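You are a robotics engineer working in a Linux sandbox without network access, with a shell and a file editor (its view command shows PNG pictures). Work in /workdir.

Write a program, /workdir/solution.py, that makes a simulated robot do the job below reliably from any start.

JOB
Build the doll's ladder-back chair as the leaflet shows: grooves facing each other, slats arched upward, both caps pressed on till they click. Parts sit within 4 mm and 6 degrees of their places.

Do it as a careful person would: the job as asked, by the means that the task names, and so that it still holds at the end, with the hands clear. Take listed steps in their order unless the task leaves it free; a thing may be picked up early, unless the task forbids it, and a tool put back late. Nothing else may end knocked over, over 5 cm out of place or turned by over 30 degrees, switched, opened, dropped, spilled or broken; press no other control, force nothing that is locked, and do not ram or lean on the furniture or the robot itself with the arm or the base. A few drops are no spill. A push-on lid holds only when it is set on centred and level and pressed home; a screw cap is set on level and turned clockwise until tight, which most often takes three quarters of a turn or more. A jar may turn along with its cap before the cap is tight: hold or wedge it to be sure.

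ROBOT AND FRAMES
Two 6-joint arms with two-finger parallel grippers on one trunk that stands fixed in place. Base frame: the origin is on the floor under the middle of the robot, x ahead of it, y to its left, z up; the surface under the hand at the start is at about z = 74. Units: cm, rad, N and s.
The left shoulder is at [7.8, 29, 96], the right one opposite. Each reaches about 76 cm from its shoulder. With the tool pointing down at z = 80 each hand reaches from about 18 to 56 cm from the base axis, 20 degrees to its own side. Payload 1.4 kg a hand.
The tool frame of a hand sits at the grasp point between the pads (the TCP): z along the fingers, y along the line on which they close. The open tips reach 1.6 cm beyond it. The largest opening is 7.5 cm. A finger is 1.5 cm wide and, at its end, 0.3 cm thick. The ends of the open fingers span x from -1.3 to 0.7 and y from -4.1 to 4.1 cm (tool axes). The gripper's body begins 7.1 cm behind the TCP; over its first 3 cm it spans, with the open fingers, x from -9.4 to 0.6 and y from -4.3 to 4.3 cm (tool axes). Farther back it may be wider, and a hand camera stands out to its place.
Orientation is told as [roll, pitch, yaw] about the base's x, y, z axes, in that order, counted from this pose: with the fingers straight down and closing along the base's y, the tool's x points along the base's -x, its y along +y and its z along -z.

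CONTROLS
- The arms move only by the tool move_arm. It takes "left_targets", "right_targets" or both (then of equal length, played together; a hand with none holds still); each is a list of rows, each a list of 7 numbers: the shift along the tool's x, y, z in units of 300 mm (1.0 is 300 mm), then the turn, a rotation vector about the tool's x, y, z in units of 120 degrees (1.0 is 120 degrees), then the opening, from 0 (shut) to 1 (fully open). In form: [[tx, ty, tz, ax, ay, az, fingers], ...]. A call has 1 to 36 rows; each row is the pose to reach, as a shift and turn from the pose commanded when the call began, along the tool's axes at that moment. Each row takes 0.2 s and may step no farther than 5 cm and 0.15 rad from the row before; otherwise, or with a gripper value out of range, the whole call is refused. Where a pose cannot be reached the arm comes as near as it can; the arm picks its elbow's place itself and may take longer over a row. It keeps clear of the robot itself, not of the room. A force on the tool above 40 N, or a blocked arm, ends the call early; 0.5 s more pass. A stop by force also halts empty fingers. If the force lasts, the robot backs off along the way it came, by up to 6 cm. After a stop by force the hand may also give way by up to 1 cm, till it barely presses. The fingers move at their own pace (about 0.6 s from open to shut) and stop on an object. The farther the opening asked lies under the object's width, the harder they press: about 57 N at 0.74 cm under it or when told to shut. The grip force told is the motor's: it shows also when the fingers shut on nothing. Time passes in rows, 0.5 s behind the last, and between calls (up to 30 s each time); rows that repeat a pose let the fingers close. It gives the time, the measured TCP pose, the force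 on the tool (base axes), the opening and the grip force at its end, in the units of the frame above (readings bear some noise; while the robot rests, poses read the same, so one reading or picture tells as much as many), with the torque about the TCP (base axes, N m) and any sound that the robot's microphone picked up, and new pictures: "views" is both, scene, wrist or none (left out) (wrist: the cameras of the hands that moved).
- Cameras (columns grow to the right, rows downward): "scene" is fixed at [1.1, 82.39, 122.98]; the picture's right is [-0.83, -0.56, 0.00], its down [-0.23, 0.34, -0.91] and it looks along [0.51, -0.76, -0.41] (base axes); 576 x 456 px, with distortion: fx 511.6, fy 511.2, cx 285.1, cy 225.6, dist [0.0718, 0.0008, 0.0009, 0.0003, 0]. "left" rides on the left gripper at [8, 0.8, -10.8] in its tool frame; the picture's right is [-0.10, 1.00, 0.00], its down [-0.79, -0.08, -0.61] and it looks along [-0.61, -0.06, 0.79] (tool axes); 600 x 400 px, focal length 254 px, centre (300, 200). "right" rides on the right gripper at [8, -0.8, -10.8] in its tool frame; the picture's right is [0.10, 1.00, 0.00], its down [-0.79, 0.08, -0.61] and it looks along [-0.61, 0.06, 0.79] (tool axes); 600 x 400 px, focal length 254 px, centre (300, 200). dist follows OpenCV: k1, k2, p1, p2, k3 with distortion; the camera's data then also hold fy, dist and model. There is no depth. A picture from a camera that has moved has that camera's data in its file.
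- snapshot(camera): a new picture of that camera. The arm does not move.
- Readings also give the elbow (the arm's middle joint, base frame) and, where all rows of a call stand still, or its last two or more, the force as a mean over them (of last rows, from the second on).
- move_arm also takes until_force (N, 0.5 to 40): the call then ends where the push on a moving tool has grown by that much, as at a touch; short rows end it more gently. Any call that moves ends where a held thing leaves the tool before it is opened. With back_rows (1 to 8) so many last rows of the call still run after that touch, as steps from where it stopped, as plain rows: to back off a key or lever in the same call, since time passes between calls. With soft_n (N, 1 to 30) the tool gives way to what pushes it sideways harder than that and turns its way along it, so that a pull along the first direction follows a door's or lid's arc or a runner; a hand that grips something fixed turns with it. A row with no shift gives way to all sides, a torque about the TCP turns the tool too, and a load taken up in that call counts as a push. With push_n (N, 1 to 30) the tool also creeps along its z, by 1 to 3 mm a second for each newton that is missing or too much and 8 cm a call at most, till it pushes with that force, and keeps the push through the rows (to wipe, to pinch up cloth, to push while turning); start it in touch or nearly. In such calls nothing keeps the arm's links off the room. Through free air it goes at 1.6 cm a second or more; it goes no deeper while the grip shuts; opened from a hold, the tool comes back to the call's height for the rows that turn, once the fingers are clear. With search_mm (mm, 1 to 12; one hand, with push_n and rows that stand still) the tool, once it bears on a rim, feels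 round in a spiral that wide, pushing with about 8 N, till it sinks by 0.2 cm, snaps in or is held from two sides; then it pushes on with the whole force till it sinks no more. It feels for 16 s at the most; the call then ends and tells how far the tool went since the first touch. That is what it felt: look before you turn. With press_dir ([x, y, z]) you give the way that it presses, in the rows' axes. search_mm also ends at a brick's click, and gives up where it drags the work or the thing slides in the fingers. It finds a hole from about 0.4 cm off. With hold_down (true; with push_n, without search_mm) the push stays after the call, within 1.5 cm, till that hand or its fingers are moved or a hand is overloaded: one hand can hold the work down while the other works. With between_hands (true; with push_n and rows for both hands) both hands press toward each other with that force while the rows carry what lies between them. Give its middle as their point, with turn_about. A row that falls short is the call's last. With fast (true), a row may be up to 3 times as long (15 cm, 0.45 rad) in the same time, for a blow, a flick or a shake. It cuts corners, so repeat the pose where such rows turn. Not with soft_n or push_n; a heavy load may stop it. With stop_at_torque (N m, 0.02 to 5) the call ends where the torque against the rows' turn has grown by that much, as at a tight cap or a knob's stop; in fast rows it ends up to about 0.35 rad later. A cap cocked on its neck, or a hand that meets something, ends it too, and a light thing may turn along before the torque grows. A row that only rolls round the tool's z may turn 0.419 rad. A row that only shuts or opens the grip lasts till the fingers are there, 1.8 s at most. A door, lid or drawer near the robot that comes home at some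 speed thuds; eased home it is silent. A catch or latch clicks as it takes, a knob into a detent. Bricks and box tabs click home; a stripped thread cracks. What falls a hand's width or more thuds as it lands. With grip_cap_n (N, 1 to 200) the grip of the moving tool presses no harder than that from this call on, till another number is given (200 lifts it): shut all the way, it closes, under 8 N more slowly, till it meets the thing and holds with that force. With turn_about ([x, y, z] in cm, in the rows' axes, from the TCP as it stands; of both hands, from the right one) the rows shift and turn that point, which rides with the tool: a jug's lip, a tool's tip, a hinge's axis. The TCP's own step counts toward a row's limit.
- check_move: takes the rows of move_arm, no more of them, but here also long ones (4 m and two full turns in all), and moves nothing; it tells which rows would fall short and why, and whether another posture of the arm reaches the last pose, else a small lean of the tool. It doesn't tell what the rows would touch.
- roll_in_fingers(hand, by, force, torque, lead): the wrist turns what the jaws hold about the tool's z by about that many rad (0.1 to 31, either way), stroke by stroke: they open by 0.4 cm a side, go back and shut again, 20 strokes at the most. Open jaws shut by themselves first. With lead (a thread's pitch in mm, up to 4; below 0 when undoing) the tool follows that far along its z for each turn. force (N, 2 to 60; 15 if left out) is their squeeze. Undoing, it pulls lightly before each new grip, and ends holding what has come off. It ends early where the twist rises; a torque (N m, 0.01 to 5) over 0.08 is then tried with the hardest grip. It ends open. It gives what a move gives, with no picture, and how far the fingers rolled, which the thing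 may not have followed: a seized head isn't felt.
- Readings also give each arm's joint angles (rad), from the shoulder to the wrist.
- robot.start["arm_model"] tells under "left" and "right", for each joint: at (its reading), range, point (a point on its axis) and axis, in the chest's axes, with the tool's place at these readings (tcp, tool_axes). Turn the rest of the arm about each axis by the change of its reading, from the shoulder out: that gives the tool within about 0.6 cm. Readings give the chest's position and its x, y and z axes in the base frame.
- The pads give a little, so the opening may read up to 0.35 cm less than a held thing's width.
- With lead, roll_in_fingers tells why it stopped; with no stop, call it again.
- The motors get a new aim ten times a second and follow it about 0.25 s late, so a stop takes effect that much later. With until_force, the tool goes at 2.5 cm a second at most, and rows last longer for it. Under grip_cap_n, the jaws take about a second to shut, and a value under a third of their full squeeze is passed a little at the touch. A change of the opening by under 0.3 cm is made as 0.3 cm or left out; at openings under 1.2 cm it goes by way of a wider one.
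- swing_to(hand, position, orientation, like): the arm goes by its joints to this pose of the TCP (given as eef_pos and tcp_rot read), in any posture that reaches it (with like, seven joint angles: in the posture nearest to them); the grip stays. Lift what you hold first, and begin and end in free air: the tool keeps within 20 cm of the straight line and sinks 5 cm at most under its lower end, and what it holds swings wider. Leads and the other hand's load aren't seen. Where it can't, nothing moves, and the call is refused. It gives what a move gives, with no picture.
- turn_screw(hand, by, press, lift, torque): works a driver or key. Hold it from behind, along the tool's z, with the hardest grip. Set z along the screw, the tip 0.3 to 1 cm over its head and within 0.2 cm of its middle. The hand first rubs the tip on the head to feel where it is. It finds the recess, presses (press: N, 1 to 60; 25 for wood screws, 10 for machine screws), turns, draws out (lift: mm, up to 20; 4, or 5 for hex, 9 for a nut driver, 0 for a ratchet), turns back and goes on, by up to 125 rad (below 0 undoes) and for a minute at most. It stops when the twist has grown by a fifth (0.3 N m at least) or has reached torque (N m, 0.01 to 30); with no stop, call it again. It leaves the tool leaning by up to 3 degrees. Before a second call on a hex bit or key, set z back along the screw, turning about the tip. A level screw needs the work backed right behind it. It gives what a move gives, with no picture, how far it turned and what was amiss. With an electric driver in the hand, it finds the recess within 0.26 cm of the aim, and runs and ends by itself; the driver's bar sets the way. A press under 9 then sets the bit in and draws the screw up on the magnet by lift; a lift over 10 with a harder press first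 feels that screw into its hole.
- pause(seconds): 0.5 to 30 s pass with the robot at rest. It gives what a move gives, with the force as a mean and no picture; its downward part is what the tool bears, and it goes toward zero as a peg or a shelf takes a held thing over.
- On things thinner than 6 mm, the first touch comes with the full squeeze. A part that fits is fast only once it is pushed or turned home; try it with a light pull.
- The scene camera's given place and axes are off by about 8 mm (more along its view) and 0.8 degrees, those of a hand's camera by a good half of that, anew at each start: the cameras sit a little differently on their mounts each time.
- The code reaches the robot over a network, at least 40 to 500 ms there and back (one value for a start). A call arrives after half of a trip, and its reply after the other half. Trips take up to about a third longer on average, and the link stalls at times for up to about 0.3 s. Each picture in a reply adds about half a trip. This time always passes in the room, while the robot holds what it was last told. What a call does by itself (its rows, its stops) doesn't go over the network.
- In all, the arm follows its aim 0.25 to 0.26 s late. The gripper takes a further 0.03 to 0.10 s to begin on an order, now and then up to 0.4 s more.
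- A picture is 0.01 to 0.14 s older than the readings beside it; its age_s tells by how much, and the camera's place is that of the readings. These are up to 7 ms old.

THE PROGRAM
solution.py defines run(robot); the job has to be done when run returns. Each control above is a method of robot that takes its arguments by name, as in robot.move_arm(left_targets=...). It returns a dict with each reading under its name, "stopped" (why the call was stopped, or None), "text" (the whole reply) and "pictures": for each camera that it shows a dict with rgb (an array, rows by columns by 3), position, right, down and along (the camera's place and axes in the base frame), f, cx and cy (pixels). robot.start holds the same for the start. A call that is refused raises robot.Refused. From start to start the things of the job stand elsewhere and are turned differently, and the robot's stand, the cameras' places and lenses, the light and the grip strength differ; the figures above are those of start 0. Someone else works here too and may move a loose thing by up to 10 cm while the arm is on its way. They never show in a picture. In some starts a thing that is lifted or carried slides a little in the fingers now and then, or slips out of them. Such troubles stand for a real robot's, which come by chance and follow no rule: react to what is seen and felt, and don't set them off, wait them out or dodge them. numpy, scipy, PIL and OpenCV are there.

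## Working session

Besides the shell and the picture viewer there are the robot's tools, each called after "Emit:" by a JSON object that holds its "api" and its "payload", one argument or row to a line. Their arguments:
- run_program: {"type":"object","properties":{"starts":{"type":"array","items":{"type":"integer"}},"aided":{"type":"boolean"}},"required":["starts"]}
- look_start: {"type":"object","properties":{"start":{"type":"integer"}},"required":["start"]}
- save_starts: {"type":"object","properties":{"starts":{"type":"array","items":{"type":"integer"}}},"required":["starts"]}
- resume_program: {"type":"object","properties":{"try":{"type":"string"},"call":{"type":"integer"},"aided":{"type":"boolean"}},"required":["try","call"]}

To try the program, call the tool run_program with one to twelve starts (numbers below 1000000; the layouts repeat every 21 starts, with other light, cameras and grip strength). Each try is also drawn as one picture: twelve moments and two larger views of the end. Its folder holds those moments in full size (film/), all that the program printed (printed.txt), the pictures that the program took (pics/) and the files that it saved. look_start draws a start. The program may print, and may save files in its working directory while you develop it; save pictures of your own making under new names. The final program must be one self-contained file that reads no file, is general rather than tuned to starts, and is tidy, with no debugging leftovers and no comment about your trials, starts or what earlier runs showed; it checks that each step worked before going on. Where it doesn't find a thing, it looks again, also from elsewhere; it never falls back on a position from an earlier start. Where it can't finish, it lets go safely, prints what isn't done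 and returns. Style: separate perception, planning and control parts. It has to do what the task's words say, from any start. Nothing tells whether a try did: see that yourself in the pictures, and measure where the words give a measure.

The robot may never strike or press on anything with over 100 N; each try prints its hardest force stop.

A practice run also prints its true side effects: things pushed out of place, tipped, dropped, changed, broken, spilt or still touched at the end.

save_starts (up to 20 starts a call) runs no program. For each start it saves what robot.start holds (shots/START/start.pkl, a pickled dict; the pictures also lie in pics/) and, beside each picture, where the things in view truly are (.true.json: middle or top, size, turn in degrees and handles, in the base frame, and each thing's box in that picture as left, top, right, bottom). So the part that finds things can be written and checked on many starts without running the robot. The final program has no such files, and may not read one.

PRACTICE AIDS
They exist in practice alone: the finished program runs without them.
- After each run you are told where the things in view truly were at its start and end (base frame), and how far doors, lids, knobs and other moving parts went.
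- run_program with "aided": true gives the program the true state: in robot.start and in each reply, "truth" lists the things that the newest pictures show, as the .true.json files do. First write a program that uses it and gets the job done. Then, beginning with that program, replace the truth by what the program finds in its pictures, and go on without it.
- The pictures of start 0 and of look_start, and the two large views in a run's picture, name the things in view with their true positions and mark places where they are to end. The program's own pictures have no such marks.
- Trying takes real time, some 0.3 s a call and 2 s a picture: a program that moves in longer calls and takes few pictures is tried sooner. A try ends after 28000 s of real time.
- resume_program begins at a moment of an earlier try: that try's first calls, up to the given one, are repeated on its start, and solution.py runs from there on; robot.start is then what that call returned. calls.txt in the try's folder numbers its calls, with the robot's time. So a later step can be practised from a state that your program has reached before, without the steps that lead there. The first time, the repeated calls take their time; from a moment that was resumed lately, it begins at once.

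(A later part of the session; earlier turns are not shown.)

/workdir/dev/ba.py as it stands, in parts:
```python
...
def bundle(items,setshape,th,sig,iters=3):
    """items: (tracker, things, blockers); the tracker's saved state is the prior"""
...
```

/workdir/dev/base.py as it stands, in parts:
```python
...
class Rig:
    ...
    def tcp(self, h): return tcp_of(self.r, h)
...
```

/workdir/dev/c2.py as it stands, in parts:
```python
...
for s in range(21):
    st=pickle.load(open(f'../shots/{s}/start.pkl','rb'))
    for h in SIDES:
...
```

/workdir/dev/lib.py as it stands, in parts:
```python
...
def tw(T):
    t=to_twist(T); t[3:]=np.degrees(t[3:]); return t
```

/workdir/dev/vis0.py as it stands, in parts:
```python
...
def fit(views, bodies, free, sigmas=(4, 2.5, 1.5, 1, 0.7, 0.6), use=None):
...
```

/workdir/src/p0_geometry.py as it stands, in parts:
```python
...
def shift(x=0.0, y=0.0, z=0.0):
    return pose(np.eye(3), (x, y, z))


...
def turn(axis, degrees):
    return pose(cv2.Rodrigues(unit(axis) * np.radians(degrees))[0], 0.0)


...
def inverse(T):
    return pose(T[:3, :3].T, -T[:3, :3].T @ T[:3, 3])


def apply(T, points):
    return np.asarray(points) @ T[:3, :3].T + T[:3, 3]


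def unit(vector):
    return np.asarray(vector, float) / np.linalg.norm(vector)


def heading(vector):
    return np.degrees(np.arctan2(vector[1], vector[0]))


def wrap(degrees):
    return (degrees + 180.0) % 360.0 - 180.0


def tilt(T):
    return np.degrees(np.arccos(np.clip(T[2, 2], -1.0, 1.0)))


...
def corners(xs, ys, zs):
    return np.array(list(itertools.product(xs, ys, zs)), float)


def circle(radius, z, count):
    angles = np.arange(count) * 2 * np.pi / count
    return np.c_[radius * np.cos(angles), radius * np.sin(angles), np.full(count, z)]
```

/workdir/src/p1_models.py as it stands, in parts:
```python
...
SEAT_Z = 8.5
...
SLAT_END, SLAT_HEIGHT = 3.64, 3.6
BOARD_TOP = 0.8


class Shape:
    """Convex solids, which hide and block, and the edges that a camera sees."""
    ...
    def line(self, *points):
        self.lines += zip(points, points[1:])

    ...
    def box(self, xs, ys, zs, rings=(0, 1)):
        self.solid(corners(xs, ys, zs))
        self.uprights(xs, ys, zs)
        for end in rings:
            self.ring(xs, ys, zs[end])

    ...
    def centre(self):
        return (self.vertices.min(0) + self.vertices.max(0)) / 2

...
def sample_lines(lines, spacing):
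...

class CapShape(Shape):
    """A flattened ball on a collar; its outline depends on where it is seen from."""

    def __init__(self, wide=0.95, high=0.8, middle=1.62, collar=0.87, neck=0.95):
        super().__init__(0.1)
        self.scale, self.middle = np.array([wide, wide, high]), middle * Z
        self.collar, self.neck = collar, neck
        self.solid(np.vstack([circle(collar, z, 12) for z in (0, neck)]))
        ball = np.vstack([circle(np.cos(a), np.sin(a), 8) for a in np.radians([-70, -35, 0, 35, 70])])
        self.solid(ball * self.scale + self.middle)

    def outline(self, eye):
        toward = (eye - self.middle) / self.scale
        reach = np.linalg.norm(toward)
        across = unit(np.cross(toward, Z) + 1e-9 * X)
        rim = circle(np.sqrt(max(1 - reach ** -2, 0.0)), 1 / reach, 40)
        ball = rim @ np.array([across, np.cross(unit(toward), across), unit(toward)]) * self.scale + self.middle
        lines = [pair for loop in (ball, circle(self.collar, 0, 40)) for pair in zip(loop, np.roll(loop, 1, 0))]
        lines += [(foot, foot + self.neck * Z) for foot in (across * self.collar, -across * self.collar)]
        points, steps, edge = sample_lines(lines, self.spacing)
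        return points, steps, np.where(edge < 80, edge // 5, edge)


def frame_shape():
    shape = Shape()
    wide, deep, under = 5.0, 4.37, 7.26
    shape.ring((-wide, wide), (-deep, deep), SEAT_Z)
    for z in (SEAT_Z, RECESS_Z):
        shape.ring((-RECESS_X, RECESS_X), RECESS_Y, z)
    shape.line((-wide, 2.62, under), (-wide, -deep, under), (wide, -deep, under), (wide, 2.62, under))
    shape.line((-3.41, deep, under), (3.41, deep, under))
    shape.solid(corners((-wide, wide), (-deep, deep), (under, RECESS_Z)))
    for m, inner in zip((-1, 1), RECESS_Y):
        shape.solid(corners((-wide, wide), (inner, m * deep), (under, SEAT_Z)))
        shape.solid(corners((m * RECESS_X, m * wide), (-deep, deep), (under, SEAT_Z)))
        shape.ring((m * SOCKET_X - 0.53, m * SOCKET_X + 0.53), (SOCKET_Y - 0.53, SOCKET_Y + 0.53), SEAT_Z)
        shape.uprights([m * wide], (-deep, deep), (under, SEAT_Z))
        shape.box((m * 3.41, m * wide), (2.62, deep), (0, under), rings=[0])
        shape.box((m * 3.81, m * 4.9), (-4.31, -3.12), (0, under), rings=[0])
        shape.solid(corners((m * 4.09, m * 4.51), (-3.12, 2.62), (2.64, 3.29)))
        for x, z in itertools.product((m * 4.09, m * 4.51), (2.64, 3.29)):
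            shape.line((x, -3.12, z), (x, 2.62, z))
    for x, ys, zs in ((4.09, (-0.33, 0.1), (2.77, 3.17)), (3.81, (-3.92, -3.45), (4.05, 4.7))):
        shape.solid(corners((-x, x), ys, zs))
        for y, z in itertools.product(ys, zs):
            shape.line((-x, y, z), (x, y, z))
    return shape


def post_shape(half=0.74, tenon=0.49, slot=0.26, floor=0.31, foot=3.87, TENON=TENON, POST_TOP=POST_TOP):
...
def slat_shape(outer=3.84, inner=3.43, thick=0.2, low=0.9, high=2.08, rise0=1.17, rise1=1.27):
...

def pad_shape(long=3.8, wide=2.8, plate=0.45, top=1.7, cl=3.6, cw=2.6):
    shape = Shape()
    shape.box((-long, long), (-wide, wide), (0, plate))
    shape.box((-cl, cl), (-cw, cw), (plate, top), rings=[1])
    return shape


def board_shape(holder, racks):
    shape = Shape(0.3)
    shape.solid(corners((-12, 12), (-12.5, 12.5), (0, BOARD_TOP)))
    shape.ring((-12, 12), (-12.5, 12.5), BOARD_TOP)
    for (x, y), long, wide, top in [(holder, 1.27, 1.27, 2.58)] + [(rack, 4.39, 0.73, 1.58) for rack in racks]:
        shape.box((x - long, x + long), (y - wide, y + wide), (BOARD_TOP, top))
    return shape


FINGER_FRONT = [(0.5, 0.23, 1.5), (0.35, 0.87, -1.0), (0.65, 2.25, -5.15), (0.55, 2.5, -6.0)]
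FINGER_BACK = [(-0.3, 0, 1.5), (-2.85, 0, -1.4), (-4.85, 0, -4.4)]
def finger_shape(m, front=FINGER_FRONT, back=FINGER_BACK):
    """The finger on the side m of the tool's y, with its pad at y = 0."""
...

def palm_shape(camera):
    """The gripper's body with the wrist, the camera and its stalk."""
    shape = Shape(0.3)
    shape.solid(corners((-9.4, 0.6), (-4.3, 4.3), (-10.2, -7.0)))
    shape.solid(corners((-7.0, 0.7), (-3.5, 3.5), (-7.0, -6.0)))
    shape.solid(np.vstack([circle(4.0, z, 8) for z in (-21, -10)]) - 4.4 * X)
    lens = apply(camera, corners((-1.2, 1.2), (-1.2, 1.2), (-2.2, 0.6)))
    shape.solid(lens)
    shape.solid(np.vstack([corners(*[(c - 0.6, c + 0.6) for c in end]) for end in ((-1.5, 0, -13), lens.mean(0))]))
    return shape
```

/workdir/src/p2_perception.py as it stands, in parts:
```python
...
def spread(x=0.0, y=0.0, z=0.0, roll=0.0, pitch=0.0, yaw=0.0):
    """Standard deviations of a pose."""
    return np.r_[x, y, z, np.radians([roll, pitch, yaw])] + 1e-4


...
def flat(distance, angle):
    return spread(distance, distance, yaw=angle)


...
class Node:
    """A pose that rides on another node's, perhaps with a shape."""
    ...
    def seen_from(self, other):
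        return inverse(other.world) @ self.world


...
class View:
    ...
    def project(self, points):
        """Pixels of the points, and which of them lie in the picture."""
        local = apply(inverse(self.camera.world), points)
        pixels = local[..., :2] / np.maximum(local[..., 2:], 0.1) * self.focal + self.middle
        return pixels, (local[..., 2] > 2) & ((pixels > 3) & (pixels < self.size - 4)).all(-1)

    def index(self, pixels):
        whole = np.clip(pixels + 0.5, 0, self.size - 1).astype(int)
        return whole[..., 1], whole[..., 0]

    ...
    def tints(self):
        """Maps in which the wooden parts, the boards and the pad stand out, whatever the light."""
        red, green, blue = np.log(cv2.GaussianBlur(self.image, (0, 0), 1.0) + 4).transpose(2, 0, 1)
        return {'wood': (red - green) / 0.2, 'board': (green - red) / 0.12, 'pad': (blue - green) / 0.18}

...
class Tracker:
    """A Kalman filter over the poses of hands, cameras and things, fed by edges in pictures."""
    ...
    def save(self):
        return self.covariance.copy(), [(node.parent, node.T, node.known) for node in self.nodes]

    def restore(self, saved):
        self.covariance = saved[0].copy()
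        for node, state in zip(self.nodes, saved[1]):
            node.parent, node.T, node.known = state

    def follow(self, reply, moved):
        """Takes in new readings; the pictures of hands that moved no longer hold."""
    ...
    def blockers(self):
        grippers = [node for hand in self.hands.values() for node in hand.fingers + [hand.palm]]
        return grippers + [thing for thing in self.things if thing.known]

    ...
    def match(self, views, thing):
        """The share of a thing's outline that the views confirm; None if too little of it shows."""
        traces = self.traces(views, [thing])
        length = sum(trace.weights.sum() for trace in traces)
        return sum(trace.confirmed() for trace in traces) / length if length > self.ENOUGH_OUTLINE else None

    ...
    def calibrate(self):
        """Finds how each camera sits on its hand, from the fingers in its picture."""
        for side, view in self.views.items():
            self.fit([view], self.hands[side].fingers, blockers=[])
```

```bash
cd /workdir/dev && cat > c3.py <<'E'
from ba import *
SH={'doll chair frame':frame_shape(),'grooved post':post_shape(),'arched slat':slat_shape(),'seat pad':pad_shape(),'post cap':CapShape(),
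    1:board_shape((6,6),[(-5,y) for y in (-7,0,7)]),-1:board_shape((-6,6),[])}
def world(st):
    sc=Tracker(st); sc.calibrate()
    for t in st['truth']:
        n=Node(t['name'],None,shift(*t['centre'][:2],t['foot_top_z'][0])@turn(Z,t['yaw']),SH.get(t['name']) or SH[int(np.sign(t['centre'][1]))])
        if t['name'] in SH or t['name']=='parts board':
            n.known=True; sc.things.append(sc.add(n,flat(.05,.4)))
    return sc
if __name__=='__main__':
  import copy
  items=[]
  for run,last in (('003_start0',99),('006_start0',106),('005_start0',33)):
    log=pickle.load(open(f'../runs/{run}/log.pkl','rb')); sc=world(log[0]['r'])
    for i,l in enumerate(log[:last+1]):
        r=l['r']
        if 'left_eef_pos' not in r: continue
        sc.follow(r,SIDES)
        for h,v in list(sc.views.items()):
            s2=copy.deepcopy(sc,{id(x):x for x in list(SH.values())+[u.image for u in sc.views.values()]}); s2.views={h:s2.views[h]}
            t0=time.time(); sc.fit([v],sc.things); t0=time.time()-t0
            near=[t for t in sc.things if t.kind in('seat pad','post cap') and np.linalg.norm(t.centre-v.camera.position)<30 and sc.match([v],t)]
            print(run[:3],i,h,round(t0,1),tw(sc.hands[h].tcp.seen_from(sc.hands[h].read)),np.array([sc.match([v],t) or 0 for t in sc.things]))
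            v.__dict__.pop('edge_distance',0)
            if near: items.append((s2,s2.things,None))
  def setshape(t):
    S={'post cap':CapShape(*t[:5]),'seat pad':pad_shape(*t[5:])}
    def f(sc):
        for n in sc.things: n.shape=S.get(n.kind,n.shape)
    return f
  print(len(items)); bundle(items,setshape,[.95,.8,1.62,.87,.95, 3.8,2.8,.45,1.7,3.6,2.6],.15,4)
E
export OMP_NUM_THREADS=1 OPENBLAS_NUM_THREADS=1; time python c3.py
```

```text
003 0 left 0.5 [ 0.21 -0.02  0.01  0.91  0.18 -1.23] [0.8  0.   0.83 0.82 0.81 0.79 0.74 0.79 0.81 0.84 0.81]
003 0 right 0.4 [-0.   -0.43 -0.08  0.33  2.71  1.7 ] [0.79 0.79 0.85 0.   0.   0.8  0.8  0.   0.81 0.81 0.84]
003 1 left 0.3 [ 0.38 -0.23 -0.18  1.28  0.2  -0.64] [0.78 0.83 0.83 0.   0.   0.   0.   0.   0.   0.82 0.  ]
003 1 right 0.4 [ 0.19 -0.07 -0.15 -1.26  2.58  1.68] [0.77 0.83 0.82 0.   0.   0.81 0.73 0.   0.84 0.84 0.84]
003 2 left 0.2 [ 0.27 -0.01 -0.12  1.15  0.06 -0.73] [0.72 0.   0.   0.   0.   0.   0.   0.   0.   0.   0.  ]
003 2 right 0.3 [ 0.62 -0.46  0.29 -1.01  2.87  1.68] [0.77 0.   0.81 0.   0.   0.   0.76 0.   0.   0.79 0.83]
003 3 left 0.0 [ 0.22 -0.01 -0.09  1.1   0.11 -0.78] [0 0 0 0 0 0 0 0 0 0 0]
003 3 right 0.3 [ 0.87 -0.2   0.58 -1.17  2.82  1.18] [0.79 0.   0.8  0.   0.   0.   0.   0.   0.   0.79 0.  ]
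003 4 left 0.4 [ 0.28 -0.03  0.02  0.87 -0.23 -1.  ] [0.81 0.   0.84 0.   0.   0.   0.59 0.   0.   0.8  0.83]
003 4 right 0.3 [ 0.87 -0.54  0.51 -0.94  2.8   1.36] [0.79 0.   0.81 0.   0.   0.   0.63 0.   0.   0.78 0.  ]
003 5 left 0.4 [ 0.45  0.02 -0.14  1.02  0.41 -0.72] [0.82 0.   0.85 0.   0.   0.   0.67 0.   0.   0.82 0.82]
003 5 right 0.4 [ 0.59 -0.6   0.35 -0.99  2.65  1.57] [0.72 0.81 0.82 0.   0.81 0.8  0.61 0.   0.79 0.79 0.84]
003 6 left 0.3 [ 0.17  0.01 -0.18  0.84  0.19 -0.78] [0.81 0.   0.85 0.   0.   0.   0.77 0.   0.   0.83 0.81]
003 6 right 0.4 [ 0.72 -0.36  0.54 -0.97  2.98  0.99] [0.77 0.78 0.77 0.79 0.81 0.8  0.7  0.   0.74 0.79 0.84]
003 7 left 0.4 [ 0.04 -0.14 -0.04  1.48 -0.65 -1.  ] [0.8  0.82 0.   0.82 0.82 0.82 0.   0.   0.   0.84 0.8 ]
003 7 right 0.3 [ 0.23 -0.02  0.26 -1.43  2.19  1.22] [0.82 0.   0.   0.   0.   0.   0.65 0.   0.   0.8  0.  ]
003 8 left 0.4 [ 0.12 -0.08 -0.09  1.63 -0.46 -0.98] [0.79 0.85 0.   0.   0.   0.82 0.   0.   0.   0.   0.79]
003 8 right 0.3 [ 0.77 -0.24  0.51 -1.28  3.02  1.42] [0.79 0.   0.69 0.   0.   0.   0.66 0.   0.66 0.79 0.  ]
003 9 left 0.3 [ 0.21 -0.07 -0.13  1.46 -0.12 -1.16] [0.85 0.84 0.   0.   0.   0.83 0.   0.   0.   0.   0.79]
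003 9 right 0.4 [ 0.47 -0.63  0.26 -0.91  2.36  1.7 ] [0.8  0.85 0.85 0.84 0.81 0.81 0.63 0.73 0.83 0.79 0.81]
003 10 left 0.3 [ 0.09 -0.12 -0.18  1.38 -0.17 -1.11] [0.85 0.85 0.   0.   0.83 0.83 0.   0.   0.   0.   0.78]
003 10 right 0.4 [ 0.84 -0.89  0.41 -0.55  3.05  1.57] [0.78 0.8  0.   0.83 0.8  0.76 0.   0.69 0.   0.84 0.81]
003 11 left 0.3 [-0.03 -0.1  -0.01  1.79 -0.48 -1.34] [0.   0.85 0.   0.83 0.83 0.8  0.   0.   0.   0.   0.8 ]
003 11 right 0.4 [ 1.   -0.94  0.5  -0.74  3.15  1.16] [0.77 0.82 0.   0.8  0.81 0.79 0.   0.69 0.   0.   0.81]
003 12 left 0.4 [-0.01 -0.25 -0.07  1.17 -0.92 -1.41] [0.83 0.   0.   0.84 0.83 0.83 0.   0.   0.   0.   0.77]
003 12 right 0.4 [ 1.32 -0.99  0.51 -0.84  3.46  0.89] [0.78 0.83 0.   0.81 0.8  0.8  0.   0.77 0.   0.   0.81]
003 13 left 0.3 [-0.06 -0.25 -0.03  1.47 -0.99 -1.35] [0.86 0.75 0.   0.84 0.84 0.85 0.   0.55 0.   0.   0.77]
003 13 right 0.4 [ 0.67 -0.43  0.31 -1.01  2.93  1.35] [0.78 0.   0.84 0.82 0.79 0.   0.67 0.79 0.   0.76 0.82]
006 0 left 0.4 [ 0.21 -0.02  0.01  0.91  0.18 -1.23] [0.8  0.   0.83 0.82 0.81 0.79 0.74 0.79 0.81 0.84 0.81]
006 0 right 0.4 [-0.   -0.43 -0.08  0.33  2.71  1.7 ] [0.79 0.79 0.85 0.   0.   0.8  0.8  0.   0.81 0.81 0.84]
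006 85 left 0.3 [ 0.25 -0.14 -0.04  1.26  1.58 -0.89] [0.   0.   0.   0.81 0.82 0.84 0.   0.   0.   0.   0.79]
006 85 right 0.3 [ 0.53 -0.4   0.2  -1.14  2.65  1.28] [0.86 0.82 0.85 0.   0.81 0.8  0.61 0.   0.82 0.81 0.84]
006 86 left 0.3 [ 0.28 -0.1  -0.04  1.1   1.77 -1.1 ] [0.   0.   0.   0.81 0.84 0.83 0.   0.67 0.   0.   0.75]
006 86 right 0.2 [ 0.54 -0.55  0.28 -1.13  2.66  1.49] [0.76 0.81 0.   0.   0.82 0.81 0.65 0.   0.78 0.79 0.85]
006 87 left 0.2 [ 0.23 -0.09  0.03  1.17  1.51 -1.25] [0.   0.   0.   0.65 0.83 0.83 0.   0.69 0.   0.   0.77]
006 87 right 0.2 [ 0.58 -0.53  0.29 -1.1   2.71  1.43] [0.78 0.81 0.   0.   0.8  0.81 0.63 0.   0.48 0.81 0.84]
006 88 left 0.2 [ 0.26 -0.09  0.12  1.11  1.6  -1.16] [0.   0.   0.   0.54 0.83 0.84 0.   0.   0.   0.   0.77]
006 88 right 0.3 [ 0.61 -0.52  0.3  -1.06  2.72  1.56] [0.79 0.82 0.   0.   0.8  0.79 0.63 0.   0.06 0.83 0.84]
006 90 left 0.3 [ 0.46  0.15 -0.11  0.55  0.34 -0.77] [0.78 0.   0.83 0.   0.   0.   0.71 0.   0.06 0.84 0.  ]
006 90 right 0.3 [ 1.31 -0.48 -0.09 -1.17  2.11  2.9 ] [0.75 0.74 0.   0.4  0.79 0.78 0.   0.83 0.   0.   0.81]
006 91 left 0.2 [ 0.39 -0.25 -0.33  0.74  0.39 -0.6 ] [0.82 0.   0.84 0.   0.   0.   0.69 0.   0.05 0.82 0.  ]
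006 91 right 0.2 [ 1.38 -0.68 -0.04 -0.58  3.3   2.1 ] [0.   0.82 0.   0.   0.   0.   0.   0.   0.   0.   0.  ]
005 0 left 0.3 [ 0.21 -0.02  0.01  0.91  0.18 -1.23] [0.8  0.   0.83 0.82 0.81 0.79 0.74 0.79 0.81 0.84 0.81]
005 0 right 0.3 [-0.   -0.43 -0.08  0.33  2.71  1.7 ] [0.79 0.79 0.85 0.   0.   0.8  0.8  0.   0.81 0.81 0.84]
005 1 left 0.2 [ 0.34  0.03 -0.26  0.83  0.18 -0.73] [0.81 0.   0.85 0.   0.   0.   0.77 0.   0.77 0.83 0.8 ]
005 1 right 0.2 [ 1.32 -0.56 -0.01 -1.58  2.47  2.63] [0.79 0.   0.   0.   0.   0.   0.   0.84 0.   0.79 0.81]
005 3 left 0.2 [ 0.27  0.01 -0.25  0.78  0.04 -0.8 ] [0.8  0.   0.85 0.   0.   0.   0.78 0.   0.8  0.83 0.79]
005 7 left 0.2 [ 0.23  0.   -0.34  0.73 -0.04 -0.83] [0.79 0.   0.85 0.   0.   0.   0.75 0.   0.78 0.84 0.79]
005 12 left 0.2 [ 0.24 -0.02 -0.39  0.77 -0.09 -0.81] [0.81 0.   0.85 0.   0.   0.   0.77 0.   0.79 0.84 0.8 ]
005 15 left 0.2 [ 0.33 -0.05 -0.25  0.81  0.11 -0.85] [0.8  0.   0.85 0.   0.   0.   0.79 0.   0.78 0.84 0.79]
005 17 left 0.2 [ 0.35 -0.04 -0.26  0.8   0.1  -0.84] [0.81 0.   0.85 0.   0.   0.   0.76 0.   0.78 0.84 0.8 ]
005 27 left 0.3 [ 0.1   0.23 -0.06 -1.46 -1.37 -0.54] [0.81 0.79 0.83 0.84 0.84 0.84 0.8  0.77 0.84 0.84 0.77]
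005 27 right 0.2 [ 0.8  -0.49  0.6   0.07  2.38 -0.16] [0.   0.   0.86 0.   0.   0.   0.55 0.   0.   0.8  0.  ]
005 28 left 0.2 [ 0.2   0.16 -0.18 -1.37 -1.43 -0.75] [0.82 0.8  0.   0.83 0.82 0.81 0.   0.74 0.   0.86 0.77]
005 28 right 0.2 [ 0.7  -0.45  0.79  0.19  2.4  -0.02] [0.   0.   0.84 0.   0.   0.   0.56 0.   0.   0.77 0.  ]
005 29 left 0.2 [ 0.2   0.18 -0.15 -1.53 -1.34 -0.82] [0.82 0.81 0.   0.81 0.83 0.81 0.   0.71 0.   0.   0.77]
005 29 right 0.1 [ 0.75 -0.33  0.78  0.35  2.41 -0.14] [0.   0.   0.55 0.   0.   0.   0.56 0.   0.   0.77 0.  ]
005 30 left 0.3 [ 0.24  0.17 -0.1  -1.44 -1.36 -0.82] [0.82 0.8  0.   0.83 0.84 0.84 0.   0.76 0.   0.   0.79]
005 30 right 0.2 [0.81 0.07 1.1  1.56 2.33 0.02] [0.   0.   0.59 0.   0.   0.   0.   0.   0.   0.74 0.  ]
005 32 left 0.2 [ 0.57  0.05 -0.13  0.67  0.13 -0.45] [0.81 0.   0.17 0.   0.   0.   0.63 0.   0.76 0.79 0.  ]
005 32 right 0.3 [ 1.34 -0.65  0.27 -1.02  3.    1.93] [0.66 0.84 0.   0.81 0.79 0.8  0.   0.79 0.   0.   0.82]
005 33 left 0.2 [ 0.53  0.07 -0.1   0.65  0.14 -0.44] [0.81 0.   0.14 0.   0.   0.   0.67 0.   0.7  0.82 0.  ]
005 33 right 0.3 [ 1.27 -0.82  0.41 -0.9   3.07  1.2 ] [0.79 0.84 0.   0.77 0.82 0.83 0.   0.81 0.   0.   0.77]
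20
0 0.507 [0.93, 0.87, 1.63, 0.83, 0.95, 3.77, 2.78, 0.48, 1.68, 3.66, 2.66]
1 0.478 [0.93, 0.91, 1.62, 0.82, 0.95, 3.76, 2.77, 0.51, 1.67, 3.69, 2.7]
2 0.337 [0.93, 0.93, 1.61, 0.83, 0.95, 3.76, 2.77, 0.53, 1.67, 3.7, 2.71]
3 0.335 [0.93, 0.95, 1.61, 0.83, 0.95, 3.75, 2.77, 0.54, 1.67, 3.71, 2.72]
sd [0.01 0.01 0.01 0.   0.15 0.01 0.01 0.01 0.01 0.01 0.01]
real	0m49.608s
user	0m47.715s
sys	0m1.969s
```

```bash
cd /workdir/src && python - <<'E'
import re
s=open('p1_models.py').read()
a=s.index('class CapShape'); b=s.index('def frame_shape')
s=s[:a]+'''class CapShape(Shape):
    """A ball on a collar; its outline depends on where it is seen from."""

    def __init__(self):
        super().__init__(0.1)
        self.solid(np.vstack([circle(COLLAR_RADIUS, z, 12) for z in (0, 0.95)]))
        ball = np.vstack([circle(np.cos(a), np.sin(a), 8) for a in np.radians([-70, -35, 0, 35, 70])])
        self.solid(ball * BALL_RADIUS + BALL_Z * Z)

    def outline(self, eye):
        toward = eye - BALL_Z * Z
        sine = min(BALL_RADIUS / np.linalg.norm(toward), 1.0)
        across = unit(np.cross(toward, Z) + 1e-9 * X)
        axes = np.array([across, np.cross(unit(toward), across), unit(toward)])
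        ball = BALL_RADIUS * circle(np.sqrt(1 - sine ** 2), sine, 40) @ axes + BALL_Z * Z
        lines = [pair for loop in (ball, circle(COLLAR_RADIUS, 0, 40)) for pair in zip(loop, np.roll(loop, 1, 0))]
        lines += [(foot, foot + 0.95 * Z) for foot in (across * COLLAR_RADIUS, -across * COLLAR_RADIUS)]
        points, steps, edge = sample_lines(lines, self.spacing)
        return points, steps, np.where(edge < 80, edge // 5, edge)


'''+s[b:]
s=s.replace("BOARD_TOP = 0.8\n","BALL_RADIUS, BALL_Z, COLLAR_RADIUS = 0.94, 1.55, 0.84\nPAD_X, PAD_Y, PAD_TOP = 3.78, 2.78, 1.8\nBOARD_TOP = 0.8\n")
a=s.index('def pad_shape'); b=s.index('def board_shape')
s=s[:a]+'''def pad_shape():
    shape = Shape()
    shape.box((-PAD_X, PAD_X), (-PAD_Y, PAD_Y), (0, 0.55))
    shape.box((-3.71, 3.71), (-2.72, 2.72), (0.55, 1.67), rings=[1])
    return shape


'''+s[b:]
a=s.index('FINGER_FRONT = '); b=s.index('def palm_shape')
s=s[:a]+'''def finger_shape(m):
    """The finger on the side m of the tool's y, with its pad at y = 0."""
    shape = Shape()
    front = np.array([(0.62, 0.26, 1.6), (0.72, 0.41, 0.3), (0.72, 0.67, -1.18), (0.75, 2.19, -4.84)]) * (1, m, 1)
    back = np.array([(0.6, 0, 1.6), (-0.57, 0, 1.58), (-2.59, 0, -1.11), (-3.83, 0, -3.14)])
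    shape.line(*front[::-1], *back)
    shape.solid(np.vstack([front[:3], front[:3] * (1, 0, 1), back[:3], back[:3] + 0.26 * m * Y]))
    shape.solid(np.vstack([front[2:], front[2:] * (1, 0, 1), back[2:], back[2:] + 0.5 * m * Y,
                           corners((-7.0, 0.7), (0, 2.5 * m), [-7.0]), [(0.7, 2.5 * m, -5.8)]]))
    return shape


'''+s[b:]
open('p1_models.py','w').write(s)
E
cat > p2b_scene.py <<'E'


def border_probes(long, wide, z, margin, count):
    """Pairs of points just inside and just outside a level rectangle."""
    pairs = []
    for m, along in itertools.product((-1, 1), np.linspace(-0.7, 0.7, count)):
        pairs.append([(m * (long + out), along * wide, z) for out in (-margin, margin)])
        pairs.append([(along * long, m * (wide + out), z) for out in (-margin, margin)])
    return np.array(pairs)


class Pattern:
    """One way in which a kind of thing can rest, and how its tint then stands out.

    `probes` are pairs of points inside and outside it, tried at each of `yaws`;
    `rests` are the poses that look alike to the probes.
    """

    def __init__(self, tint, probes, yaws, step, rests, doubt):
        self.tint, self.probes, self.yaws, self.step = tint, probes, yaws, step
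        self.rests, self.doubt = rests, doubt


def turned(step, rest=np.eye(4), span=360):
    return [turn(Z, yaw) @ rest for yaw in range(0, span, step)]


CAP_ON_SIDE = shift(-1.25, 0, 0.84) @ turn(Y, 86)
PATTERNS = {
    'board': [Pattern('board', border_probes(12.25, 12.25, BOARD_TOP, 1.6, 5), range(0, 90, 6), 1.2, turned(90), flat(1, 4))],
    'frame': [Pattern('wood', border_probes(4.7, 4.7, SEAT_Z, 1.4, 4), range(0, 90, 15), 1.0, turned(30), flat(1.3, 8))],
    'pad': [Pattern('pad', border_probes(PAD_X, PAD_Y, 1.3, 1.0, 3), range(0, 180, 15), 0.8, turned(45, span=180), flat(0.7, 12))],
    'cap': [Pattern('wood', np.stack([circle(0.3, 1.2, 10), circle(2.0, 1.2, 10)], 1), [0], 0.4,
                    [np.eye(4)] + turned(45, CAP_ON_SIDE), flat(0.5, 15))],
}


class Scene(Tracker):
    """The things of the job: where they are, and how to find them when they are not known."""

    SURE_MATCH = 0.58

    def __init__(self, start):
        super().__init__(start)
        post, slat, cap = post_shape(), slat_shape(), CapShape()
        racks = [(-5, y) for y in (-7, 0, 7)]
        self.frame, self.pad = self._new('frame', frame_shape()), self._new('pad', pad_shape())
        self.posts = [self._new('post', post) for _ in range(2)]
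        self.slats = [self._new('slat', slat) for _ in racks]
        self.caps = [self._new('cap', cap) for _ in range(2)]
        self.boards = [self._new('board', board_shape((6, 6), racks)), self._new('board', board_shape((-6, 6), []))]
        self.holders = {part: (board, shift(x, 6, BOARD_TOP) @ turn(Z, -90))
                        for part, board, x in zip(self.posts, self.boards, (6, -6))}
        self.holders.update({part: (self.boards[0], shift(*rack, BOARD_TOP)) for part, rack in zip(self.slats, racks)})

    def _new(self, kind, shape):
        self.things.append(self.add(Node(kind, shape=shape), spread()))
        return self.things[-1]

    def known(self):
        return [thing for thing in self.things if thing.known]

    def family(self, head):
        """A thing and all that rides on it."""
        return [thing for thing in self.things if head in thing.lineage]

    def forget(self, head):
        for thing in self.family(head):
            thing.known = False

    def ground(self, points):
        """The height of the table or board under each point."""
        height = np.full(np.shape(points)[:-1], TABLE_Z)
        for board in self.boards:
            if board.known:
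                over = (np.abs(apply(inverse(board.world), points)[..., :2]) < (12, 12.5)).all(-1)
                height = np.where(over, TABLE_Z + BOARD_TOP, height)
        return height

    def _unexplained(self, view):
        """The pixels that show neither a hand nor a thing that is known."""
        mask = np.zeros(view.image.shape[:2], np.uint8)
        to_camera = inverse(view.camera.world)
        for node in self.blockers():
            for solid in node.shape.solids if node.kind != 'board' else ():
                points = apply(node.world, solid)
                if apply(to_camera, points)[:, 2].min() > 1:
                    cv2.fillConvexPoly(mask, cv2.convexHull(view.project(points)[0].round().astype(np.int32)), 1)
        return cv2.dilate(mask, np.ones((5, 5))) == 0

    def _sightings(self, view, pattern, near):
        """The places at which a pattern stands out in a view, each with how clearly."""
        spots = corners(np.arange(20, 66, pattern.step), np.arange(-62, 62, pattern.step), [0])
        if near is not None:
            spots = spots[np.linalg.norm(spots[:, :2] - near[0][:2], axis=1) < near[1]]
        spots[:, 2] = self.ground(spots)
        tint = np.where(self._unexplained(view), view.tints[pattern.tint], np.nan)
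        scores = []
        for yaw in pattern.yaws:
            pixels, shown = view.project(spots[:, None, None] + apply(turn(Z, yaw), pattern.probes))
            values = np.where(shown, tint[view.index(pixels)], np.nan)
            contrast = np.clip(values[..., 0] - values[..., 1], -1, 1)
            scores.append(np.nansum(contrast, 1) / np.maximum(np.isfinite(contrast).sum(1), 0.7 * len(pattern.probes)))
        scores, sightings = np.array(scores), []
        while scores.size and scores.max() > 0.3 and len(sightings) < 3:
            k, best = np.unravel_index(scores.argmax(), scores.shape)
            close = np.linalg.norm(spots - spots[best], axis=1) < np.abs(pattern.probes[..., :2]).max()
            middle = spots[close & (scores[k] > 0.95 * scores[k, best])].mean(0)
            sightings.append((scores[k, best], shift(*middle[:2], self.ground(middle)) @ turn(Z, pattern.yaws[k])))
            scores[:, close] = 0
        return sightings

    def _suppose(self, thing, T, doubt):
        """Fits a thing from a supposed pose and tells how well the views then bear it out."""
        self.put(thing, None, T, doubt)
        for part, (board, place) in self.holders.items():
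            if board is thing:
                self.put(part, board, place, spread(0.04, 0.04, 0.03, 1 if part.kind == 'slat' else 0.3, 0.3, 0.7))
        family, views = self.family(thing), list(self.views.values())
        for member in family:
            member.known = True
        for view in sorted(views, key=lambda view: np.linalg.norm(view.camera.position - T[:3, 3])):
            self.fit([view], family)
        matches = [self.match([view], member) for view in views for member in family]
        matches = [match for match in matches if match is not None]
        return (np.mean(matches) + min(matches)) / 2 if matches else 0.0

    def find(self, thing, near=None):
        """Looks for a thing in the current views, anywhere or within (point, distance)."""
        self.forget(thing)
        before = self.save()
        sightings = [(score, T, pattern) for pattern in PATTERNS[thing.kind] for view in self.views.values()
                     for score, T in self._sightings(view, pattern, near)]
        for score, T, pattern in sorted(sightings, key=lambda sighting: -sighting[0])[:4]:
            outcomes = []
            for rest in pattern.rests:
                outcomes.append((self._suppose(thing, T @ rest, pattern.doubt, T), self.save()))
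                self.restore(before)
            match, state = max(outcomes, key=lambda outcome: outcome[0])
            self.last = (score, sorted(o[0] for o in outcomes)[::-1][:4])  #DEV
            if match > self.SURE_MATCH:
                self.restore(state)
                return True
        return False
E
sed -i 's/def _suppose(self, thing, T, doubt):/def _suppose(self, thing, T, doubt, frame):/; s/self.put(thing, None, T, doubt)$/self.put(thing, None, T, doubt, frame)/' p2b_scene.py
cat > ../dev/d1.py <<'E'
from lib import *
NAME={'frame':'doll chair frame','post':'grooved post','slat':'arched slat','pad':'seat pad','cap':'post cap','board':'parts board'}
def err(t,truth):
    c=[x for x in truth if x['name']==NAME[t.kind]]
    if not c: return 'no truth'
    x=min(c,key=lambda x:np.linalg.norm(t.centre[:2]-x['centre'][:2]))
    dy=wrap(heading(t.world[:3,0])-x['yaw'])
    if t.kind=='pad': dy=wrap(2*dy)/2
    if t.kind=='cap': dy=tilt(t.world)-x['tilt']
    d=np.linalg.norm(t.centre[:2]-x['centre'][:2])
    return '%.1f/%d'%(d,dy)+('!!!' if d>2.5 or abs(dy)>7 else '')
if __name__=='__main__':
  for s in map(int,sys.argv[1:]):
    st=pickle.load(open(f'../shots/{s}/start.pkl','rb')); sc=Scene(st); sc.calibrate(); t0=time.time()
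    truth=[t for f in glob.glob(f'../shots/{s}/pics/*.true.json') for t in json.load(open(f))['things']]
    out=[]
    for t in sc.boards+[sc.frame,sc.pad]+sc.caps:
        sc.last=(0,[0,0,0]); ok=sc.find(t)
        out.append('%s %s (%.2f %.2f %.2f)'%(t.kind[0],err(t,truth) if ok else 'MISS',sc.last[0],*sc.last[1][:2]))
    print(s,'%.0fs'%(time.time()-t0),' '.join(out),flush=True)
E
cd ../dev; export OMP_NUM_THREADS=1 OPENBLAS_NUM_THREADS=1; (python d1.py $(seq 0 10) > ../tmp/o1 2>&1 & python d1.py $(seq 11 20) > ../tmp/o2 2>&1; wait); cat ../tmp/o1 ../tmp/o2
```

```text
0 18s b 0.5/0 (0.97 0.80 0.32) b 0.6/0 (1.00 0.82 0.29) f 0.6/0 (0.61 0.79 0.78) p 0.6/0 (0.97 0.79 0.45) c 0.7/0 (1.00 0.81 0.72) c 0.5/0 (1.00 0.83 0.67)
1 20s b 0.7/0 (0.89 0.78 0.29) b 0.1/0 (0.90 0.79 0.75) f 53.7/-51!!! (0.56 0.58 0.54) p 0.8/0 (0.97 0.79 0.62) c 0.7/0 (1.00 0.84 0.66) c 0.8/0 (1.00 0.85 0.76)
2 17s b 0.5/0 (0.83 0.72 0.18) b 0.3/0 (0.83 0.72 0.65) f 0.3/179!!! (0.92 0.67 0.55) p MISS (0.61 0.40 0.38) c 0.1/0 (1.00 0.78 0.74) c 0.1/0 (1.00 0.81 0.75)
3 15s b 0.2/0 (0.85 0.67 0.20) b 0.7/-89!!! (0.90 0.66 0.36) f 5.5/-159!!! (0.62 0.75 0.61) p 0.6/0 (0.96 0.64 0.57) c 0.7/86!!! (1.00 0.60 0.59) c 0.9/-1 (1.00 0.74 0.69)
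4 13s b 0.8/-1 (0.91 0.69 0.16) b 1.0/0 (0.68 0.82 0.79) f 2.2/1 (0.84 0.59 0.52) p 1.2/0 (0.85 0.82 0.59) c 28.9/86!!! (0.90 0.60 0.58) c 37.9/85!!! (0.86 0.80 0.77)
5 20s b 0.3/0 (0.87 0.75 0.26) b 0.2/0 (0.90 0.75 0.62) f 0.2/0 (0.81 0.72 0.60) p 0.6/0 (0.94 0.71 0.53) c 39.4/85!!! (1.00 0.59 0.58) c 0.3/0 (1.00 0.78 0.66)
6 15s b 1.2/0 (0.88 0.80 0.25) b 1.0/0 (0.92 0.80 0.35) f 1.1/0 (0.65 0.82 0.82) p 1.0/0 (1.00 0.78 0.58) c 17.8/0!!! (1.00 0.67 0.59) c 17.5/0!!! (1.00 0.68 0.60)
7 12s b 0.6/0 (0.82 0.81 0.24) b 0.5/0 (0.83 0.70 0.59) f 0.3/0 (0.73 0.79 0.79) p 0.5/0 (1.00 0.79 0.59) c 0.4/0 (1.00 0.85 0.82) c 29.0/85!!! (0.75 0.69 0.68)
8 16s b 1.5/1 (0.81 0.78 0.25) b 0.7/1 (0.89 0.78 0.65) f 0.9/2 (0.69 0.80 0.80) p 0.9/0 (1.00 0.81 0.60) c 1.5/0 (1.00 0.83 0.69) c 0.4/0 (1.00 0.82 0.66)
9 14s b 0.1/0 (0.94 0.75 0.24) b 0.4/0 (0.85 0.65 0.53) f 0.2/0 (0.73 0.79 0.79) p 0.2/0 (0.99 0.71 0.71) c 0.0/0 (1.00 0.83 0.82) c 0.3/0 (1.00 0.81 0.75)
10 26s b 0.2/0 (0.83 0.73 0.26) b 0.7/-91!!! (0.85 0.64 0.60) f 0.4/0 (0.62 0.75 0.63) p 0.4/0 (0.97 0.72 0.72) c 0.5/0 (1.00 0.81 0.70) c 22.9/86!!! (1.00 0.70 0.67)
11 19s b 0.4/0 (0.92 0.77 0.28) b 0.4/0 (0.77 0.67 0.58) f 0.3/0 (0.63 0.79 0.72) p 0.2/0 (0.98 0.76 0.76) c 0.5/0 (1.00 0.82 0.68) c 24.4/85!!! (1.00 0.61 0.60)
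12 19s b 0.1/0 (0.92 0.69 0.28) b 0.5/0 (0.95 0.79 0.40) f 0.2/0 (0.78 0.72 0.60) p 0.8/0 (0.90 0.62 0.35) c 0.2/0 (1.00 0.80 0.74) c 0.7/0 (1.00 0.78 0.66)
13 14s b 0.5/0 (0.89 0.79 0.33) b 0.7/0 (0.90 0.79 0.61) f 0.6/0 (0.65 0.79 0.79) p 0.6/0 (1.00 0.74 0.50) c 0.5/0 (1.00 0.83 0.68) c 18.8/85!!! (0.96 0.61 0.61)
14 12s b 0.4/0 (0.88 0.80 0.33) b 0.5/0 (0.89 0.82 0.34) f 0.5/-1 (0.82 0.80 0.80) p 0.4/0 (1.00 0.81 0.54) c 28.1/85!!! (1.00 0.61 0.59) c 0.5/0 (1.00 0.82 0.68)
15 13s b 0.7/1 (1.00 0.83 0.40) b 1.0/-90!!! (1.00 0.62 0.48) f 2.3/166!!! (0.85 0.59 0.59) p 0.2/0 (0.99 0.63 0.57) c 0.4/0 (1.00 0.69 0.68) c 29.9/85!!! (1.00 0.81 0.80)
16 17s b 0.4/0 (0.90 0.84 0.65) b 0.6/-89!!! (0.94 0.66 0.44) f 10.7/-177!!! (0.86 0.63 0.59) p 29.9/-87!!! (0.81 0.69 0.60) c 0.6/0 (1.00 0.84 0.81) c 21.3/85!!! (1.00 0.72 0.69)
17 16s b 0.6/0 (0.91 0.77 0.28) b 0.2/0 (0.93 0.81 0.64) f 0.3/0 (0.86 0.79 0.79) p MISS (0.65 0.46 0.40) c 0.6/0 (1.00 0.81 0.69) c 0.5/0 (1.00 0.82 0.69)
18 10s b 1.0/1 (0.86 0.73 0.36) b 0.7/0 (0.94 0.73 0.27) f 0.6/0 (0.70 0.71 0.71) p 0.2/0 (0.95 0.72 0.35) c 21.2/85!!! (1.00 0.60 0.59) c 0.8/0 (1.00 0.81 0.61)
19 15s b 0.5/0 (0.99 0.78 0.29) b 0.6/0 (0.95 0.77 0.32) f 0.7/-1 (0.68 0.74 0.67) p 0.7/0 (1.00 0.77 0.77) c 0.2/0 (1.00 0.80 0.74) c 0.6/0 (1.00 0.80 0.61)
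20 16s b 0.8/-1 (0.83 0.69 0.37) b 0.5/0 (0.90 0.78 0.60) f 0.3/178!!! (0.76 0.60 0.40) p 0.6/-1 (0.97 0.76 0.75) c 0.8/0 (1.00 0.77 0.68) c 0.5/0 (1.00 0.81 0.76)
```

```bash
cd /workdir && python - <<'E'
import pickle,glob,re
seen=set()
for f in sorted(glob.glob('runs/*/log.pkl')):
    for l in pickle.load(open(f,'rb')):
        t=[x for x in l['r']['text'].split('\n') if not re.match(r'(time_s|left_|right_|chest)',x)]
        k=re.sub(r'[-\d.]+','#',' '.join(t))
        if k not in seen: seen.add(k); print(f,l['tag'],l['r'].get('stopped'),t)
E
head -5 runs/007_start0/calls.txt; ls runs/007_start0; cat runs/007_start0/printed.txt | tail -5
```

```text
runs/003_start0/log.pkl start None []
runs/003_start0/log.pkl leaf None ["left joints allow a turn about the tool's z of: [2.269, -1.745]", "right joints allow a turn about the tool's z of: [2.094, -2.094]"]
runs/003_start0/log.pkl leaf3 None ["left hand out of reach, approached as far as the arm can: row 6 (row 6: the arm can't take that pose from this posture; short by 2.7 cm and 0.017 rad)", "left joints allow a turn about the tool's z of: [0.0, -1.571]", "right joints allow a turn about the tool's z of: [2.094, -2.094]"]
runs/003_start0/log.pkl  None ['taken']
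runs/005_start0/log.pkl press None ["left joints allow a turn about the tool's z of: [2.094, -2.094]"]
runs/005_start0/log.pkl press stopped in row 1 (left hand): the force on the tool passed its limit at 46 N (the readings are from after the stop); the commanded pose is now the measured one ["left joints allow a turn about the tool's z of: [2.094, -2.094]", 'stops so far: 1, the hardest at 46 N', 'stopped in row 1 (left hand): the force on the tool passed its limit at 46 N (the readings are from after the stop); the commanded pose is now the measured one']
runs/005_start0/log.pkl press None ["left joints allow a turn about the tool's z of: [2.094, -2.094]", 'stops so far: 1, the hardest at 46 N']
runs/005_start0/log.pkl until stopped in row 16 (left hand): the force on the tool changed by as much as was asked; the commanded pose now lies on the row's line, as far along as the tool got ["left joints allow a turn about the tool's z of: [2.094, -2.094]", 'stops so far: 1, the hardest at 46 N', "stopped in row 16 (left hand): the force on the tool changed by as much as was asked; the commanded pose now lies on the row's line, as far along as the tool got"]
runs/005_start0/log.pkl pause None ['stops so far: 1, the hardest at 46 N']
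runs/005_start0/log.pkl c None ["left joints allow a turn about the tool's z of: [1.047, -3.316]", "right joints allow a turn about the tool's z of: [1.571, -2.618]", 'stops so far: 1, the hardest at 46 N']
runs/005_start0/log.pkl d None ['left hand out of reach, approached as far as the arm can: row 7 (row 7: joint 6 at its end (1 is at the shoulder); short by 1.2 cm and 0.07 rad)', "left joints allow a turn about the tool's z of: [0.0, -4.189]", "right joints allow a turn about the tool's z of: [1.571, -2.618]", 'stops so far: 1, the hardest at 46 N']
runs/006_start0/log.pkl shut stopped in row 1 (left hand): the force on the tool passed its limit at 40 N (the readings are from after the stop); the commanded pose is now the measured one ["left joints allow a turn about the tool's z of: [3.316, -0.873]", "right joints allow a turn about the tool's z of: [2.094, -2.094]", 'stops so far: 1, the hardest at 40 N', 'stopped in row 1 (left hand): the force on the tool passed its limit at 40 N (the readings are from after the stop); the commanded pose is now the measured one']
runs/007_start0/log.pkl down stopped in row 2 (left hand): the force on the tool changed by as much as was asked; the commanded pose now lies on the row's line, as far along as the tool got ["left joints allow a turn about the tool's z of: [2.443, -1.745]", "stopped in row 2 (left hand): the force on the tool changed by as much as was asked; the commanded pose now lies on the row's line, as far along as the tool got"]
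1 2.2 s move_arm
2 3.3 s move_arm
3 4.2 s move_arm
4 5.3 s move_arm
5 6.2 s move_arm
calls.txt
film
film.png
log.pkl
pics
printed.txt
solution.py
lift left t 56.2 err [-0.12 -0.18  0.02] [-0.9  0.5  0.2] F [-1.5, 0.9, -1.0] w 1.04 None
carry left t 58.9 err [ 0.39 -0.13 -0.12] [-0.4 -0.2 -0.2] F [1.6, -0.4, 0.2] w 1.04 None
down left t 60.2 err [ 0.43 -0.02  2.83] [-0.3 -0.2 -0.1] F [-0.3, 0.4, 0.3] w 1.04 stopped in row 2 (left hand): the force on the tool changed by as much as was asked; the commanded pose now lies on the row's line, as far along as the tool got
open left t 61.7 err [ 0.   -0.01  0.01] [0. 0. 0.] F [-0.3, -0.2, 0.1] w 2.65 None
up left t 62.8 err [-0.15  0.17 -0.6 ] [0.2 0.6 0.1] F [-0.5, 0.4, 0.0] w 2.65 None
```

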